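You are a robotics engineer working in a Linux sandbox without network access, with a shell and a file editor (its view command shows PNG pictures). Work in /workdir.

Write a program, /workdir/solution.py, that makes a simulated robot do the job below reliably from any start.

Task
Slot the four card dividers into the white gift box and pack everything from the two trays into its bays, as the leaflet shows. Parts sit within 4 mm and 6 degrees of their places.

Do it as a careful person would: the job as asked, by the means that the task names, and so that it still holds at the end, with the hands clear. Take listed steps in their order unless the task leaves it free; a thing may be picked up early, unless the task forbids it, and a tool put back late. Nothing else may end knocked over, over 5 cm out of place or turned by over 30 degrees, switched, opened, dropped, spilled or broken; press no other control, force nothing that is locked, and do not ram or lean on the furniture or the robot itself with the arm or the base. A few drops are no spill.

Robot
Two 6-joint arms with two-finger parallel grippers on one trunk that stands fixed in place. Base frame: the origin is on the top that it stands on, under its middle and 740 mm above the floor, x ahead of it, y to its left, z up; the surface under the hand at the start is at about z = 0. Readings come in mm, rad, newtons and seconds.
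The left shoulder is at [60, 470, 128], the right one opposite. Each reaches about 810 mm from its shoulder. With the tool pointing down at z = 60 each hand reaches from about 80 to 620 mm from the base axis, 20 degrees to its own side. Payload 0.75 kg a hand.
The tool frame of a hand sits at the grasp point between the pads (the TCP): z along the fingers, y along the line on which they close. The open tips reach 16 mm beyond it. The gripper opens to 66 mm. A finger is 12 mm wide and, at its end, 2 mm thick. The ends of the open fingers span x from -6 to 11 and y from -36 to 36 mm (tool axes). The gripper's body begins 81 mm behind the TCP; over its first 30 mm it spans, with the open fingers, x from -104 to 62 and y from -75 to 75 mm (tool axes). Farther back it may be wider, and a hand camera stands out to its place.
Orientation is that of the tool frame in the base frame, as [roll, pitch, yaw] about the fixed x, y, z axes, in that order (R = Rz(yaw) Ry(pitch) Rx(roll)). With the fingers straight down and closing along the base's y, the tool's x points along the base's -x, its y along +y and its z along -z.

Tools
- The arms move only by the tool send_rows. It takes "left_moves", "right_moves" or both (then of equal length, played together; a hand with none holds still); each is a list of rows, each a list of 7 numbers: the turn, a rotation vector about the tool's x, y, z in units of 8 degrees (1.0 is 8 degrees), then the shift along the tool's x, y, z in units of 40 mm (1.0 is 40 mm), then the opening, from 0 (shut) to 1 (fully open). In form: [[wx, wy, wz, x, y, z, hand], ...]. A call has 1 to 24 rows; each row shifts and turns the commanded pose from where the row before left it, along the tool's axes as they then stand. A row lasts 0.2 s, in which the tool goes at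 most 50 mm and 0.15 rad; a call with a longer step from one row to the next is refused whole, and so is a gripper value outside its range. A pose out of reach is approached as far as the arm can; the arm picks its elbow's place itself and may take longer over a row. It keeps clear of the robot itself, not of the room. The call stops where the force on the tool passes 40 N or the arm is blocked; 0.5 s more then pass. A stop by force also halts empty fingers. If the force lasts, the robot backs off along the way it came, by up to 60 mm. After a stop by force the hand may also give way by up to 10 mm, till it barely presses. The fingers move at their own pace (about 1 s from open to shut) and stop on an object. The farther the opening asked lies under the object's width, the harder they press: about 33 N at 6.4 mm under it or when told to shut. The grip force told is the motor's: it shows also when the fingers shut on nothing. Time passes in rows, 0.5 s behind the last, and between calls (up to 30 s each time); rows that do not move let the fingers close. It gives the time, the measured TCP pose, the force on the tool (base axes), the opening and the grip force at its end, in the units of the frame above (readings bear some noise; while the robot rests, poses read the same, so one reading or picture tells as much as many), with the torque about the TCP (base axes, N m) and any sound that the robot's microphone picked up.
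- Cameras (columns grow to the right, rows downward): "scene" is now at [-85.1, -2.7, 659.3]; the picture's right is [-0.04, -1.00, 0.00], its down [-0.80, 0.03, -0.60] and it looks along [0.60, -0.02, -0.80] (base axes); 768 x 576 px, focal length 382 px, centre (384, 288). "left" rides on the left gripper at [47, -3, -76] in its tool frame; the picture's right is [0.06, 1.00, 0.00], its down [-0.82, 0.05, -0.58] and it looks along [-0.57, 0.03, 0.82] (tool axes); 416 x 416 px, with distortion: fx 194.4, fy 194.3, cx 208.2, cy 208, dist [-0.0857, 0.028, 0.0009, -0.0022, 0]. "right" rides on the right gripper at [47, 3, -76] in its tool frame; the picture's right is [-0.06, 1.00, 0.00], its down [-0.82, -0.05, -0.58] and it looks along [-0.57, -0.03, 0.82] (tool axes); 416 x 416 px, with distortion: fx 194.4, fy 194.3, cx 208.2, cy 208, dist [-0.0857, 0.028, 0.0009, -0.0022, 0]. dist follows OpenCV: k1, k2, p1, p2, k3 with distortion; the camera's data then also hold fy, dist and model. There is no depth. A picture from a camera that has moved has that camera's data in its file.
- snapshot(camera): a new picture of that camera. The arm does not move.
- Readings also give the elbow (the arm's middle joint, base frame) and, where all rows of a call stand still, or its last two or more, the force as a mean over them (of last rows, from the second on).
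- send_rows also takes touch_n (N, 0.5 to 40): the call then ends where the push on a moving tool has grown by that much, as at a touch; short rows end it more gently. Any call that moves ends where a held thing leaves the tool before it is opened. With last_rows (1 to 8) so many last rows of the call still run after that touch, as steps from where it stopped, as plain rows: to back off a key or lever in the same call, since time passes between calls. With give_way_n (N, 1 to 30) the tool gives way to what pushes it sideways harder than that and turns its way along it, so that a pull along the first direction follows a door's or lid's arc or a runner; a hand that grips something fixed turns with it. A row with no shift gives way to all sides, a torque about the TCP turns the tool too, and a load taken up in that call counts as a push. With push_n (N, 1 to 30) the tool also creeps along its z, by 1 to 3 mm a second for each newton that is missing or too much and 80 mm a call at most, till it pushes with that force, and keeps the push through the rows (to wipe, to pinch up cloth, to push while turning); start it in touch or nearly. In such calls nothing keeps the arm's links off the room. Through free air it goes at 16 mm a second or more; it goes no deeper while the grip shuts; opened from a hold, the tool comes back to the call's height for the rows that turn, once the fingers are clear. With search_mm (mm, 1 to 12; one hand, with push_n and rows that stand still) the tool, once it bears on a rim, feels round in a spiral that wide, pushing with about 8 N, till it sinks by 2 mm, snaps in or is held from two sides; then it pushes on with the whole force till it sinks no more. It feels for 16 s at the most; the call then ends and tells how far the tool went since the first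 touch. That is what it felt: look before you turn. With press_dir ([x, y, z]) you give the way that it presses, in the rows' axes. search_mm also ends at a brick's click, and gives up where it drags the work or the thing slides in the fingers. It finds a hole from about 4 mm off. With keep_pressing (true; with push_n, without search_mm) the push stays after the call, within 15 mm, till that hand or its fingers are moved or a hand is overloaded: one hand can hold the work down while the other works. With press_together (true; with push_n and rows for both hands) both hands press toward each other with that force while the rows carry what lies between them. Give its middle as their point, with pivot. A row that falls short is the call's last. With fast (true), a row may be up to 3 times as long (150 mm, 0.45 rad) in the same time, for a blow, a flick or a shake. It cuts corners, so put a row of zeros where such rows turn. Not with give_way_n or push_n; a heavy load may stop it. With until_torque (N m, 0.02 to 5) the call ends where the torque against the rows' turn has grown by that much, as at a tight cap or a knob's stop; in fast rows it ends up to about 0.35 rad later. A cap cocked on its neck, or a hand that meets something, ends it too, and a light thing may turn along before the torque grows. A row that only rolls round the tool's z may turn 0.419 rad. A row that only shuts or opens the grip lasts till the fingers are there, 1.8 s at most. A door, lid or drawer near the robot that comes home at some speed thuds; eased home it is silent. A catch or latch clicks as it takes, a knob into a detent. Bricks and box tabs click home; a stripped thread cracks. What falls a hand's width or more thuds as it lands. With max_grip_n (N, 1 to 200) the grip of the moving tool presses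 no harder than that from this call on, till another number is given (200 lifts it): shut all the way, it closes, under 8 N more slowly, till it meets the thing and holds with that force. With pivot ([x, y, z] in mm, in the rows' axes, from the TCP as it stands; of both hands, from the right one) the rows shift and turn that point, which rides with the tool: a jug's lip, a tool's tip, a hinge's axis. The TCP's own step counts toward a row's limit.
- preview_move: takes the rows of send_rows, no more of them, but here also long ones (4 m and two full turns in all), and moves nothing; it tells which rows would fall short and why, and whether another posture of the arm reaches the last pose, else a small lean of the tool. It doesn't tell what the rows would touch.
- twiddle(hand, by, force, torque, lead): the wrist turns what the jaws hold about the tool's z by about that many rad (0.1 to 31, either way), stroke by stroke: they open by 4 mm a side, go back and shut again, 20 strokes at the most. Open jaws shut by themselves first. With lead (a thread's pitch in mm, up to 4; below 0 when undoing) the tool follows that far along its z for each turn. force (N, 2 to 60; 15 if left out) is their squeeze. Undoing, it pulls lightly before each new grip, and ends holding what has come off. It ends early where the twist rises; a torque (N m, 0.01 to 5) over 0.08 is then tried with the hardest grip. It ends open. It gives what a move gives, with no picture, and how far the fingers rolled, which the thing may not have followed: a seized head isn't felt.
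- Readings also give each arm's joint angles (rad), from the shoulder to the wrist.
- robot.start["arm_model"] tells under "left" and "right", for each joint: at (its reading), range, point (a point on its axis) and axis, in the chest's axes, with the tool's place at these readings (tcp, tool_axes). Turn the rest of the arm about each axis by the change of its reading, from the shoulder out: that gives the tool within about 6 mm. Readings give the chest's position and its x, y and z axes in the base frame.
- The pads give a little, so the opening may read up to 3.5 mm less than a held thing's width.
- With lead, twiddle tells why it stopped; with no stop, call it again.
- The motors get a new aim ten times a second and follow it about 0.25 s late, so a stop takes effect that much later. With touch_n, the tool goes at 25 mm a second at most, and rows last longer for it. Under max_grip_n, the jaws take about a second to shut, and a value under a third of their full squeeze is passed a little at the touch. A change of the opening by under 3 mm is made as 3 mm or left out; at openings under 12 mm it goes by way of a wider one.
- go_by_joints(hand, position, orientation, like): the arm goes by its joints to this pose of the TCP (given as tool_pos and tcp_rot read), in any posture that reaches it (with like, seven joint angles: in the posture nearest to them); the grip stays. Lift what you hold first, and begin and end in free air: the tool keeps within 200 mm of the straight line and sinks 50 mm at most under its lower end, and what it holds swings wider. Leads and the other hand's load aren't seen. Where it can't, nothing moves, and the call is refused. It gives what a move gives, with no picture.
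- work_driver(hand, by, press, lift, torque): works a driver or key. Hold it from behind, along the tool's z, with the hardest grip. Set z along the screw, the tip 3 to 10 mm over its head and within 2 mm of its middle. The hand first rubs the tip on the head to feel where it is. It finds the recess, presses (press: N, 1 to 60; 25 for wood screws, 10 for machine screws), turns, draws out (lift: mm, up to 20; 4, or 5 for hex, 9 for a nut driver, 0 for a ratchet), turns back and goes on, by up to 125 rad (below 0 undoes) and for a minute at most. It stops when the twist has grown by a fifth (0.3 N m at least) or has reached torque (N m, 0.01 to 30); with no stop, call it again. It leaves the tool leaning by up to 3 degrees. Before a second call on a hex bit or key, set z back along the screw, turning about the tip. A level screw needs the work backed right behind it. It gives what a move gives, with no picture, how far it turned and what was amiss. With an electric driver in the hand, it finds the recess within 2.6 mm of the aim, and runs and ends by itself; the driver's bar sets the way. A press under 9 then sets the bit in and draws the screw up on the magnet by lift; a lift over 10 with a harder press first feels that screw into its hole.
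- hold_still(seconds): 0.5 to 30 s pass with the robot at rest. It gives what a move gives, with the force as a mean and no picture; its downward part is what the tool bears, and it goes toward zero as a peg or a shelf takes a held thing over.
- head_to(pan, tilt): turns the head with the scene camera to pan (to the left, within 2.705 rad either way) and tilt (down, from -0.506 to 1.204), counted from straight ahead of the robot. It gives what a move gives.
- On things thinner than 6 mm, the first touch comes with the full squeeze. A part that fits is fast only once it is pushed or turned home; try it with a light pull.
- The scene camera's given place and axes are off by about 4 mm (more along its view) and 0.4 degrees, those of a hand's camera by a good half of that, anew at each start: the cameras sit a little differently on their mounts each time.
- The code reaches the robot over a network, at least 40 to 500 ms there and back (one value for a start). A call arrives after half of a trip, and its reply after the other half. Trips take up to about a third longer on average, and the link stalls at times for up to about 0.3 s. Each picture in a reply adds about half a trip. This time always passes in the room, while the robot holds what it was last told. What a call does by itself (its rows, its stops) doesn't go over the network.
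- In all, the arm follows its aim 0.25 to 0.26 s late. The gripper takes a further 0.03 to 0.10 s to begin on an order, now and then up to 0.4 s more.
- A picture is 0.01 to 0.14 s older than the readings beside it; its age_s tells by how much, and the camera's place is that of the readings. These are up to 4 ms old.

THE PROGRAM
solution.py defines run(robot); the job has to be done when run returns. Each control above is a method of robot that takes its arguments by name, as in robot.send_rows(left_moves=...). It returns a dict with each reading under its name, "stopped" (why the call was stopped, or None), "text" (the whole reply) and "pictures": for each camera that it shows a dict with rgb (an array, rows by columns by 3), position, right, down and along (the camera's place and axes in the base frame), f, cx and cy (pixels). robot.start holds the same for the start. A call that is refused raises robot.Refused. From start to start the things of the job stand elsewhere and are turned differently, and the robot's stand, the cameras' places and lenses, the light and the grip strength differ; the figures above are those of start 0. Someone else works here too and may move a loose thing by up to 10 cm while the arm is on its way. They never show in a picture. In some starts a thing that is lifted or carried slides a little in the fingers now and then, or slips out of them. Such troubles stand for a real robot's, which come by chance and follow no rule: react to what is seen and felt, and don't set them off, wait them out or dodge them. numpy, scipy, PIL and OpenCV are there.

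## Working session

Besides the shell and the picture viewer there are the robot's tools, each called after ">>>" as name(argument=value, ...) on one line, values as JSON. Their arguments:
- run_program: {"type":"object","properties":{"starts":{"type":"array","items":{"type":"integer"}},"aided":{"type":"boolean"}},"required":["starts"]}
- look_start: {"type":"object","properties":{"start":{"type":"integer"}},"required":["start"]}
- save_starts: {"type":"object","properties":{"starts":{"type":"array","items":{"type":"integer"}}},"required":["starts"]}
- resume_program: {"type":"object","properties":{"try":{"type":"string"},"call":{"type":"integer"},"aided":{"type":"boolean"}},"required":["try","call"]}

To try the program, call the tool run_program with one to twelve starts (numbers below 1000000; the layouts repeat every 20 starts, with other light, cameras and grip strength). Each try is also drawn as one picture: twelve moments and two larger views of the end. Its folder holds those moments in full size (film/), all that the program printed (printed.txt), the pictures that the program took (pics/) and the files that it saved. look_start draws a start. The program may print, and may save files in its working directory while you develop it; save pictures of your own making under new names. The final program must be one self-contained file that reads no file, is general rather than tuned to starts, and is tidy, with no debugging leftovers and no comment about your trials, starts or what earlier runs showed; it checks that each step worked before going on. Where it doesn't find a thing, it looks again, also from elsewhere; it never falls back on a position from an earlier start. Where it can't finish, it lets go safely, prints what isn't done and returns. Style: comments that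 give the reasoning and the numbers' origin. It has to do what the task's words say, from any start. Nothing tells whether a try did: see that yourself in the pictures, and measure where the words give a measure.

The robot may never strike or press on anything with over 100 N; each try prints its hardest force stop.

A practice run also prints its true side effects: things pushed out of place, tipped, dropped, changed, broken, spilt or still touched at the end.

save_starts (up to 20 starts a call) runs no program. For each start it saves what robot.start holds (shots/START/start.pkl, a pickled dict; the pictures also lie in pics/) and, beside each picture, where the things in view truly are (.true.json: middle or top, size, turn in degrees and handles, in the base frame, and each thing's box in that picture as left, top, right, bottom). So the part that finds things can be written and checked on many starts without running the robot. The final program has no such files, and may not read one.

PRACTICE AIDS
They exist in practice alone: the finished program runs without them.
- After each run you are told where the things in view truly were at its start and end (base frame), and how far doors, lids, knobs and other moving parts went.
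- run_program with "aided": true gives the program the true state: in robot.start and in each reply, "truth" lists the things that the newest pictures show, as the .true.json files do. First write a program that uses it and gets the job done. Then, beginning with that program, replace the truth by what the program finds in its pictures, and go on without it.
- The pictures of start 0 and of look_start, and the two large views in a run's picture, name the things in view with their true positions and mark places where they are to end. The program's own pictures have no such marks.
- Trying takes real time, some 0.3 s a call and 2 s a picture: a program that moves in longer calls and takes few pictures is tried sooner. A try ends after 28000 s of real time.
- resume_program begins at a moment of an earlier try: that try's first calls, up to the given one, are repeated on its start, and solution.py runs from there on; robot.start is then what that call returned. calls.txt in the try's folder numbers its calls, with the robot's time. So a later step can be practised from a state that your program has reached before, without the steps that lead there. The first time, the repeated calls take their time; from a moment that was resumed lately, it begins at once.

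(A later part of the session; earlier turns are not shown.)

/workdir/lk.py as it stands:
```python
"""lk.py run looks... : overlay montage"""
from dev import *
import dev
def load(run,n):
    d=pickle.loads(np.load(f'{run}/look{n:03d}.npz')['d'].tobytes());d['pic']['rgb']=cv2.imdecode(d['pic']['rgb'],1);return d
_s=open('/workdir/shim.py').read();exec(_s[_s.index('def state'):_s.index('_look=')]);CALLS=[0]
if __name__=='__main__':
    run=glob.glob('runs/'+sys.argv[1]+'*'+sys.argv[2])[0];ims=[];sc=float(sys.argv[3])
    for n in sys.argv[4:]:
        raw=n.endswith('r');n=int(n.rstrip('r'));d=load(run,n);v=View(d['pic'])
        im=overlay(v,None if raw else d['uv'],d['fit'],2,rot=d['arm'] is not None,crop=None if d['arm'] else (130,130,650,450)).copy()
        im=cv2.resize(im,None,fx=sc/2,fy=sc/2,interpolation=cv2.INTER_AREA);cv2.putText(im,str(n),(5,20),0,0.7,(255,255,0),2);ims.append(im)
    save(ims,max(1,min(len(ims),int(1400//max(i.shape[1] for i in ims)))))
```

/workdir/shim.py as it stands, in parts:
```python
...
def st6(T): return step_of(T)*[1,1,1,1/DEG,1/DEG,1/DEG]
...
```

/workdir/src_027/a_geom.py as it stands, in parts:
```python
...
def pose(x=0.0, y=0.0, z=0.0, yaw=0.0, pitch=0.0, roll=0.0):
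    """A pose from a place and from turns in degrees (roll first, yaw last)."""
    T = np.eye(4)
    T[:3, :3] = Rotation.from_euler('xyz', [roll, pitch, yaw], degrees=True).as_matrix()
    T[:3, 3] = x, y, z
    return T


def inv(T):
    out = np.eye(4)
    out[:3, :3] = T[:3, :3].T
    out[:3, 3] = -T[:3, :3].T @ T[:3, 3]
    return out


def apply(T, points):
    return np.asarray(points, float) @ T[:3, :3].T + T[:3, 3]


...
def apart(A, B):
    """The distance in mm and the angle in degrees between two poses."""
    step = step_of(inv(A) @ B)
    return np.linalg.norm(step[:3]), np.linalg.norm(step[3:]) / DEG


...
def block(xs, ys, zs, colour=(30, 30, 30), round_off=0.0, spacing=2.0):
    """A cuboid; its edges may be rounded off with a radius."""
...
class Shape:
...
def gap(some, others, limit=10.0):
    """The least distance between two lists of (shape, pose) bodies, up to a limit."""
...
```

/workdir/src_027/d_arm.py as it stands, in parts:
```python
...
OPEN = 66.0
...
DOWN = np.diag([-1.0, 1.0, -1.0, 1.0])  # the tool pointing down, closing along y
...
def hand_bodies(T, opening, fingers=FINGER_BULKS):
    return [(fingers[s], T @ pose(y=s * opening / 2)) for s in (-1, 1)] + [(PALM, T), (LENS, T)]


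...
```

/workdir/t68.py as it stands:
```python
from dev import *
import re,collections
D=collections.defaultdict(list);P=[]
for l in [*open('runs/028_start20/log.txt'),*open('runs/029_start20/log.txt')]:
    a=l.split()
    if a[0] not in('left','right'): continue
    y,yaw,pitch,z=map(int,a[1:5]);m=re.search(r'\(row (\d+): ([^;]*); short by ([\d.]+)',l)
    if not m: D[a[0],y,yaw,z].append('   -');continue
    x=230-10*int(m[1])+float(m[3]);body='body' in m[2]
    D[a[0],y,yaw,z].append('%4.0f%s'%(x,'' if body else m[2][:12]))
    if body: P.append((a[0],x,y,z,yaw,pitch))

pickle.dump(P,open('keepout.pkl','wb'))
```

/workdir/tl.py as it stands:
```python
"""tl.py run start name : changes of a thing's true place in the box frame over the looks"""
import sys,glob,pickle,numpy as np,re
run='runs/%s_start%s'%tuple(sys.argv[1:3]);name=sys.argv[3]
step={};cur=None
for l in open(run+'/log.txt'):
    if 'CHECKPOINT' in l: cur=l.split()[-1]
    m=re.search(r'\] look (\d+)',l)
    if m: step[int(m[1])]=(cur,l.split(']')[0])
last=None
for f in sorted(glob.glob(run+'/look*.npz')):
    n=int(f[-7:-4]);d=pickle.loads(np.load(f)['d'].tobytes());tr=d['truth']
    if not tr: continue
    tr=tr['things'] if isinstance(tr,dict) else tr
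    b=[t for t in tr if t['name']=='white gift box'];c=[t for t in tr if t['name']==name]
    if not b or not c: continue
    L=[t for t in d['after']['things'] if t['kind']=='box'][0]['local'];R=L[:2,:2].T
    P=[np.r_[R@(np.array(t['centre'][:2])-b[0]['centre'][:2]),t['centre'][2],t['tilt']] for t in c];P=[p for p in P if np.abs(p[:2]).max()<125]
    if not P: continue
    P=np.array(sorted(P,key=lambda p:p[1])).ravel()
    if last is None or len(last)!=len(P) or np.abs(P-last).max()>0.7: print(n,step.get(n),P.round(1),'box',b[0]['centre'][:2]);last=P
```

```bash
cd /workdir && export OMP_NUM_THREADS=1 OPENBLAS_NUM_THREADS=1; grep -E "^(REAL|AT)" runs/029_start20/log.txt | cut -c1-600; sed -i "s/open('runs\/028_start20\/log.txt')/[*open('runs\/028_start20\/log.txt'),*open('runs\/029_start20\/log.txt')]/; s/^for k,v in D.items().*//" t68.py; python3 t68.py; grep -n "^def gap" -A32 src/a_geom.py; cat ed.py
```

```text
REAL [] None ["right joints allow a turn about the tool's z of", 'chest position', 'chest axes', 'head pan, tilt', 'truth', 'pictures']
AT 120 [120.    0.3  58.3] [  2.64 -45.59   0.6   -4.18   3.42   3.14]
REAL [] None ["right joints allow a turn about the tool's z of", 'chest position', 'chest axes', 'head pan, tilt', 'truth', 'pictures']
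AT 70 [90.6  0.2 58. ] [ 46.36  -3.94 -23.6    0.16  22.83  39.85]
REAL [] None ["right joints allow a turn about the tool's z of", 'chest position', 'chest axes', 'head pan, tilt', 'truth', 'pictures']
AT 150 [167.5   2.6  73.6] [40.2  13.86 -7.07 -8.6  10.56 37.14]
204:def gap(some, others, limit=10.0):
205-    """The least distance between two lists of (shape, pose) bodies, up to a limit."""
206-    for (a, A), (b, B) in itertools.product(some, others):
207-        T = inv(B) @ A
208-        middle = apply(T, a.middle)
209-        if np.linalg.norm(middle - np.clip(middle, b.low, b.high)) < a.radius + max(limit, 0):
210-            reach = max(limit, 0.1)
211-            limit = min(limit, b.distance(apply(T, a.frame), reach), a.distance(apply(inv(T), b.frame), reach))
212-    return limit
213-
214-
215-def near_sphere(origin, rays, middle, radius):
216-    to = middle - origin
217-    along = rays @ to
218-    return (to @ to - along ** 2 < radius ** 2) & (along > -radius)
219-
220-
221-TABLE = (175, 143, 80)
222-DARK = 20.0  # added to colours before their log, so that grain in black parts makes no edges
223-
224-
225-def cast(bodies, origin, rays):
226-    """Trace unit rays through (shape, pose) bodies and onto the table.
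227-
228-    Gives the depth, the number of the body hit (-1: none), the log of the colour there, and how much
229-    the face looks up. The light comes from above, so that makes it brighter.
230-    """
231-    depth = np.where(rays[:, 2] < -1e-3, -origin[2] / np.minimum(rays[:, 2], -1e-3), np.inf)
232-    owner, up = np.full(len(rays), -1), np.ones(len(rays))
233-    colour = np.tile(TABLE, (len(rays), 1)).astype(float)
234-    for number, (shape, T) in enumerate(bodies):
235-        close = np.flatnonzero(near_sphere(origin, rays, apply(T, shape.middle), shape.radius))
236-        if not len(close):
def sub(f,a,b):
    import glob
    f=glob.glob('/workdir/src/%s_*.py'%f)[0] if len(f)==1 else f
    s=open(f).read(); assert s.count(a)==1,(f,a,s.count(a)); open(f,'w').write(s.replace(a,b))
def cut(f,a,b,new):
    import glob
    f=glob.glob('/workdir/src/%s_*.py'%f)[0] if len(f)==1 else f
    s=open(f).read();i=s.index(a);j=s.index(b,i) if b else len(s);open(f,'w').write(s[:i]+new+s[j:])
```

```bash
cd /workdir && export OMP_NUM_THREADS=1 OPENBLAS_NUM_THREADS=1; grep -E "^REAL" runs/028_start20/log.txt | sed -n 4p | cut -c500-1200; cat > t69.py <<'E'
from dev import *
from scipy.optimize import least_squares
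P=pickle.load(open('keepout.pkl','rb'));print(len(P))
pts=[np.vstack([apply(X,s.frame) for s,X in hand_bodies(pose(x,y,z,yaw,pitch)@DOWN,OPEN)]) for _,x,y,z,yaw,pitch in P]
def gaps(M): return np.array([gap(hand_bodies(pose(x,y,z,yaw,pitch)@DOWN,OPEN),[(M,pose())],60) for _,x,y,z,yaw,pitch in P])
for x1,hw,h,x2 in ((30,25,150,-20),(28,20,150,-22),(25,25,145,-25),(30,30,160,-20)):
    g=gaps(Shape([block((-90,x1),(-hw,hw),(0,h),spacing=15),block((-120,x2),(-hw,hw),(h,700),spacing=15)]))
    print(x1,hw,h,x2,np.percentile(g,[0,5,25,50,75,95,100]),[P[i] for i in np.argsort(-g)[:5]])
E
python3 t69.py
```

```text
pper_force: 0.2\nright' None ['stopped', 'text', 't', 'left_tool_pos', 'left_tcp_rot', 'left_wrist_force', 'left_moment', 'left_gripper_width', 'left_gripper_force', 'left_joint angles', 'left_elbow', 'right_tool_pos', 'right_tcp_rot', 'right_wrist_force', 'right_moment', 'right_gripper_width', 'right_gripper_force', 'right_joint angles', 'right_elbow', 'right hand out of reach, approached as far as the arm can', "right joints allow a turn about the tool's z of", 'chest position', 'chest axes', 'head pan, tilt', 'truth', 'pictures']
407
30 25 150 -20 [-29.9  -21.74 -16.83 -11.52  -5.01   4.34  16.53] [('right', 63.0, -60, 22, 0, 16), ('right', 63.0, 60, 22, 0, 16), ('right', 61.0, 60, 60, 0, 16), ('right', 61.0, -60, 60, 0, 16), ('right', 161.0, 75, 22, 0, -40)]
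28 20 150 -22 [-28.08 -18.41 -14.39  -8.56  -1.71   7.    21.  ] [('right', 161.0, 75, 22, 0, -40), ('right', 61.0, -60, 60, 0, 16), ('right', 61.0, 60, 60, 0, 16), ('right', 63.0, -60, 22, 0, 16), ('right', 63.0, 60, 22, 0, 16)]
25 25 145 -25 [-24.93 -19.16 -13.93  -8.    -0.78   9.24  17.  ] [('right', 63.0, -60, 22, 0, 16), ('right', 61.0, -60, 60, 0, 16), ('right', 63.0, 60, 22, 0, 16), ('right', 61.0, 60, 60, 0, 16), ('right', 59.0, -75, 22, 0, 16)]
30 30 160 -20 [-29.93 -25.61 -19.37 -13.5   -5.97   4.24  14.26] [('right', 59.0, -75, 22, 0, 16), ('right', 58.0, 75, 22, 0, 16), ('right', 61.0, -60, 60, 0, 16), ('right', 63.0, -60, 22, 0, 16), ('right', 63.0, 60, 22, 0, 16)]
```

```bash
cd /workdir && export OMP_NUM_THREADS=1 OPENBLAS_NUM_THREADS=1; grep -l "long divider does not" runs/027_start*/log.txt; for s in 21 22 23 25 26 27 29; do echo $s; python3 tl.py 027 $s "white gift box" | cut -c1-600; done
```

```text
runs/027_start26/log.txt
21
0 (None, '[5 9s') [ 0.  0. 31.  0.] box [342.0, -49.0]
22
0 (None, '[5 8s') [ 0.  0. 31.  0.] box [323.0, -42.0]
23
0 (None, '[5 10s') [ 0.  0. 31.  0.] box [339.0, -73.0]
25
0 (None, '[5 9s') [ 0.  0. 31.  0.] box [335.0, -43.0]
26
0 (None, '[5 9s') [ 0.  0. 31.  0.] box [326.0, -45.0]
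27
0 (None, '[5 9s') [ 0.  0. 31.  0.] box [340.0, -36.0]
29
0 (None, '[5 9s') [ 0.  0. 31.  0.] box [335.0, -40.0]
```

```bash
cd /workdir && export OMP_NUM_THREADS=1 OPENBLAS_NUM_THREADS=1; awk '/CHECKPOINT 3$/,/CHECKPOINT 4$/' runs/027_start26/log.txt | grep -vE "\] look|force|follow" | sed -E 's/ +/ /g; s/inspect//' | cut -c1-130 | head -70; cat > bx.py <<'E'
"""bx.py run : where the box moved, by checkpoint"""
from lk import *
for run in sorted(glob.glob('runs/%s_start*'%sys.argv[1])):
    out=[];last=None
    for n,f in enumerate(sorted(glob.glob(run+'/cp*.pkl'))):
        T=[t for t in pickle.load(open(f,'rb'))[0]['things'] if t['kind']=='box'][0]['local']
        if last is not None and apart(last,T)[0]>2.5: out.append('%d:%s'%(n-1,st6(inv(last)@T)[[0,1,5]].round(0)))
        last=T
    print(run[5:],*out)
E
python3 bx.py 027; python3 bx.py 025
```

```text
[285 432s] CHECKPOINT 3
[285 432s] route 0.0 s [-27.5 0. 4. 0. 0. 0. ]
[286 437s] == take long divider left [472.3 250.9 21.9] grip [ 0. 2.2 35.8] [ 0.2 8.1 89.6] w 3
[297 453s] gripped 2.1 32.7 [-1.1 1.1 2.7 1.2 -0.1 0.1]
[299 457s] release [0. 0. 0. 0. 0. 0.] bottom 4.4 at [-27.5 0. 4. ]
[303 465s]  z 87.5 off [ 0.2 -1.2 2.9 1.3 0.7 0.1] miss 2.1 slid 5.1 inhand [ 3.1 -0.4 -1. ]
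[303 465s] release [0. 0. 0. 0. 0. 0.] bottom 4.3 at [-27.5 0. 4. ]
[310 474s]  z 66.9 off [-0.3 -0.5 0.2 -0.2 0.2 0. ] miss 0.4 slid 0.6 inhand [ 3.1 0. -1. ]
[314 477s]  z 56.4 off [-0.4 0.1 0. 0. -0.1 -1.2] miss 3.1 slid 0.3 inhand [ 3.3 0.2 -1. ]
[318 486s]  z 51.7 off [ 1.6 -0.2 0.5 0.2 -0.2 -0.9] miss 3.7 slid 0.5 inhand [ 3.3 0.2 -1. ]
[322 490s]  z 44.5 off [ 0.5 -0.6 -0.1 -0.1 0. 0.1] miss 0.6 slid 0.4 inhand [ 3.3 0.1 -1. ]
[327 496s]  z 28.6 off [-0.2 -0.6 0.6 0.3 0.3 -0.2] miss 0.8 slid 0.3 inhand [ 3.3 0.1 -0.9]
[330 498s]  z 24.8 off [-0. -0.8 -0.1 -0. 0.1 -0.1] miss 0.8 slid 0.1 inhand [ 3.4 0.1 -0.9]
[334 502s]  z 13.0 off [ 0.4 -1.3 0.3 0.1 0.2 -0.2] miss 1.4 slid 0.1 inhand [ 3.4 0. -0.9]
[339 507s]  z 10.0 off [ 0.6 -1.1 0.6 -0.4 -0.3 -0.1] miss 1.1 slid 0.3 inhand [ 3.4 0.1 -0.9]
[344 512s]  z 11.7 off [ 0.2 -1. 0.4 0.2 0.1 -0.1] miss 1.1 slid 0.4 inhand [ 3.4 0.1 -0.9]
[348 516s]  z 9.9 off [ 0.6 -1.1 0.8 -0.5 -0.2 -0.1] miss 1.1 slid 0.1 inhand [ 3.4 0. -0.9]
[353 522s]  z 11.8 off [-0. -1. 0.5 0.2 0.2 -0.1] miss 1.1 slid 0.1 inhand [ 3.4 0. -0.9]
[357 525s]  z 10.3 off [ 0.4 -1.3 0.3 -0.3 -0.1 -0.2] miss 1.3 slid 0.1 inhand [ 3.4 0. -1. ]
[362 530s]  z 14.3 off [ 0.2 -0.8 0.2 -0.2 0.2 -0.2] miss 0.9 slid 0.1 inhand [ 3.4 0. -1. ]
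[367 536s]  z 9.7 off [ 0.5 -1.4 0.8 -0.5 -0.3 -0.1] miss 1.4 slid 0.3 inhand [ 3.4 0. -1. ]
[371 541s]  z 9.7 off [ 0.3 -1. 0.7 0.3 0.1 -0.2] miss 1.2 slid 0.1 inhand [ 3.3 0.1 -1. ]
[375 545s]  z 9.1 off [ 0.4 -1.5 1.2 -0.7 -0.2 -0.2] miss 1.5 slid 0.2 inhand [ 3.3 0.1 -1. ]
[376 547s] TROUBLE the long divider does not go into its place
[381 560s] release [0. 0. 0. 0. 0. 0.] bottom 4.3 at [-27.5 0. 4. ]
[385 569s]  z 101.2 off [ 1.8 3.7 1.7 0.8 -0.1 0.5] miss 3.6 slid 3.3 inhand [ 3. 0.9 -1.2]
[385 569s] release [0. 0. 0. 0. 0. 0.] bottom 4.2 at [-27.5 0. 4. ]
[394 582s]  z 67.4 off [-0. 0.2 0.5 0.3 -0. 0.4] miss 0.9 slid 0.8 inhand [ 3. 1.1 -1.4]
[398 586s]  z 47.1 off [ -0.9 1.9 1.5 0.8 0.5 -12. ] miss 27.2 slid 0.5 inhand [ 2.8 1.1 -1.6]
[402 595s]  z 47.0 off [-0. -1.6 1. 0.5 0.3 -0.7] miss 1.9 slid 0.3 inhand [ 2.7 1.2 -1.6]
[405 598s]  z 41.2 off [ 0.3 -0.4 0.8 0.4 0. -0.3] miss 0.9 slid 0.2 inhand [ 2.7 1.2 -1.7]
[410 604s]  z 32.0 off [-0.4 -0.4 2. 0.9 0.3 0.1] miss 1.0 slid 0.2 inhand [ 2.8 1.2 -1.6]
[413 606s]  z 31.6 off [-0.1 -0.6 -0. -0.1 -0.1 0. ] miss 0.6 slid 0.2 inhand [ 2.8 1.2 -1.6]
[417 609s]  z 17.6 off [-0.7 -0.5 1.3 0.6 0.5 0. ] miss 0.9 slid 0.2 inhand [ 2.8 1.2 -1.6]
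[420 611s]  z 14.9 off [-0.2 -0.5 0.1 0. -0.1 -0. ] miss 0.6 slid 0.1 inhand [ 2.8 1.2 -1.6]
[425 617s]  z 8.8 off [ 0.1 -0.6 0.5 -0.3 0. -0. ] miss 0.6 slid 0.3 inhand [ 2.8 1.2 -1.6]
[430 623s]  z 11.7 off [-0.1 -0.6 0.2 0.1 -0.1 -0.1] miss 0.6 slid 0.1 inhand [ 2.8 1.2 -1.6]
[435 628s]  z 8.4 off [ 0.3 -0.8 0.5 -0.3 -0.1 0. ] miss 0.8 slid 0.2 inhand [ 2.7 1.2 -1.6]
[440 634s]  z 9.6 off [-0.2 -0.5 0.6 0.3 0.1 -0. ] miss 0.7 slid 0.2 inhand [ 2.7 1.3 -1.7]
[444 638s]  z 9.1 off [ 0.1 -0.7 0. -0.1 -0.2 0. ] miss 0.7 slid 0.2 inhand [ 2.7 1.3 -1.7]
[449 643s]  z 10.8 off [-0.4 -0.4 0.7 0.3 0.2 0. ] miss 0.6 slid 0.3 inhand [ 2.7 1.3 -1.7]
[454 648s]  z 8.5 off [ 0.1 -0.6 0.2 -0.2 -0.1 0.1] miss 0.6 slid 0.1 inhand [ 2.6 1.4 -1.7]
[459 655s]  z 8.1 off [-0.1 -0.2 0.7 0.3 -0.4 -0.1] miss 0.5 slid 0.1 inhand [ 2.6 1.4 -1.8]
[463 659s]  z 8.2 off [ 0.1 -0.6 0.4 -0.3 -0.4 0. ] miss 0.6 slid 0.2 inhand [ 2.5 1.4 -1.8]
[464 661s] TROUBLE the long divider does not go into its place
[469 674s] release [0. 0. 0. 0. 0. 0.] bottom 4.2 at [-27.5 0. 4. ]
[473 683s]  z 94.8 off [ 1.6 5.5 1. 0.5 0.4 -0.1] miss 5.1 slid 1.1 inhand [ 1.8 3.2 -1.1]
[478 690s]  z 66.2 off [-0.1 -0.7 0.1 -0.3 0.3 0.2] miss 0.8 slid 0.4 inhand [ 1.8 3.4 -1. ]
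[482 693s]  z 45.7 off [ -1.2 2.2 1.6 0.8 0.6 -12.2] miss 27.9 slid 0.2 inhand [ 1.6 3.4 -1. ]
[486 702s]  z 50.0 off [-0.3 -0. 0.3 0.1 0. -0.1] miss 0.6 slid 0.3 inhand [ 1.4 3.4 -0.9]
[490 706s]  z 35.6 off [0.2 0. 0.9 0.4 0.1 0. ] miss 0.2 slid 0.2 inhand [ 1.3 3.4 -0.9]
[493 708s]  z 31.2 off [-0.6 0.5 0.7 0.3 0.2 0.1] miss 0.8 slid 0.1 inhand [ 1.4 3.4 -0.8]
[497 712s]  z 22.9 off [-0.7 0.5 0.1 0. 0.2 -0.1] miss 0.8 slid 0.2 inhand [ 1.3 3.3 -0.8]
[501 715s]  z 14.8 off [-0. 0.2 0.1 0.1 0.1 -0.1] miss 0.3 slid 0.0 inhand [ 1.3 3.3 -0.8]
[507 722s]  z 6.5 off [ 0.1 -0.5 -0.3 -0.2 -0.2 0. ] miss 0.5 slid 0.4 inhand [ 1.4 3.5 -0.7]
[509 723s] opened TRUE [-28. 0.7 21.7] yaw 0 tilt 2 est [-28.3 0.5 18.1]
[514 729s] PLACED long divider 0.90/580 [-0.5 0. 0. 0. -0.1 0. ]
[514 729s] CHECKPOINT 4
027_start20
027_start21 1:[-2.  3.  1.]
027_start22 4:[ 0.  3. -0.]
027_start23 0:[ 0.  3. -0.]
027_start24 0:[-2. -2. -0.]
027_start25 0:[-2. -2. -0.]
027_start26 0:[ 1. -2.  0.] 3:[-0. 28.  2.]
027_start27 1:[-2.  1.  1.] 6:[-1.  2. -1.]
027_start28
027_start29 0:[-2. -2.  1.] 3:[-1.  2. -0.]
025_start0 3:[-1.  3.  0.]
025_start10
025_start11 0:[-3.  0.  0.] 3:[0. 3. 0.] 12:[-1.  4. -0.]
025_start12 1:[11. -0. -2.]
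025_start15
025_start17
025_start19
025_start7
025_start8 12:[-0.  4. -0.]
025_start9 0:[-5. -6. -0.] 3:[ 1. -3.  0.]
```

```bash
cd /workdir && ls && wc -l src/*.py && cat build.py ed.py
```

```text
all
an1.py
an2.py
an3.py
an4.py
an5.py
an6.py
an7.py
an8.py
base.py
build.py
bundle.py
bx.py
cal7.pkl
cams.pkl
cams0.pkl
cams7.pkl
dev.py
drops.py
e40.py
e41.py
ed.py
ev.py
f1.txt
f2.txt
fake.py
fit7.pkl
fitb0.pkl
fitb7.pkl
fric.pkl
keepout.pkl
kin.py
lk.py
lk2.py
lm.py
lz.py
lz2.py
lz3.py
mont.py
o0.txt
o1.txt
o2.txt
pics
runs
rv.py
shapes_dev.py
shim.py
shots
sl.sh
sm.sh
solution.py
src
src_016
src_019
src_025
src_026
src_027
src_old
start0
t1.py
t10.py
t11.py
t12.py
t13.py
t14.py
t15.py
t16.py
t17.py
t18.py
t19.py
t2.py
t20.py
t21.py
t22.py
t23.py
t24.py
t25.py
t26.py
t27.py
t28.py
t29.py
t3.py
t30.py
t31.py
t32.py
t33.py
t34.py
t35.py
t4.py
t40.py
t41.py
t42.py
t43.py
t44.py
t45.py
t46.py
t5.py
t50.py
t51.py
t52.py
t53.py
t54.py
t55.py
t56.py
t57.py
t58.py
t59.py
t6.py
t60.py
t61.py
t62.py
t63.py
t64.py
t65.py
t66.py
t67.py
t68.py
t69.py
t7.py
t8.py
t9.py
tl.py
v
x1.py
x2.py
x3.py
x4.py
x5.py
x6.py
x7.py
x8.py
   247 src/a_geom.py
   178 src/b_view.py
   106 src/c_things.py
   206 src/d_arm.py
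   119 src/e_find.py
   305 src/f_world.py
   145 src/g_rig.py
   202 src/h_survey.py
   260 src/i_plan.py
   284 src/j_skills.py
   150 src/k_job.py
  2202 total
import sys,glob
src=''.join(open(f).read() for f in sorted(glob.glob('/workdir/src/[a-z]_*.py')))
for f in sys.argv[1:]: src+='\n\n'+open(f).read()
open('/workdir/solution.py','w').write(src)
compile(src,'solution.py','exec')
def sub(f,a,b):
    import glob
    f=glob.glob('/workdir/src/%s_*.py'%f)[0] if len(f)==1 else f
    s=open(f).read(); assert s.count(a)==1,(f,a,s.count(a)); open(f,'w').write(s.replace(a,b))
def cut(f,a,b,new):
    import glob
    f=glob.glob('/workdir/src/%s_*.py'%f)[0] if len(f)==1 else f
    s=open(f).read();i=s.index(a);j=s.index(b,i) if b else len(s);open(f,'w').write(s[:i]+new+s[j:])
```

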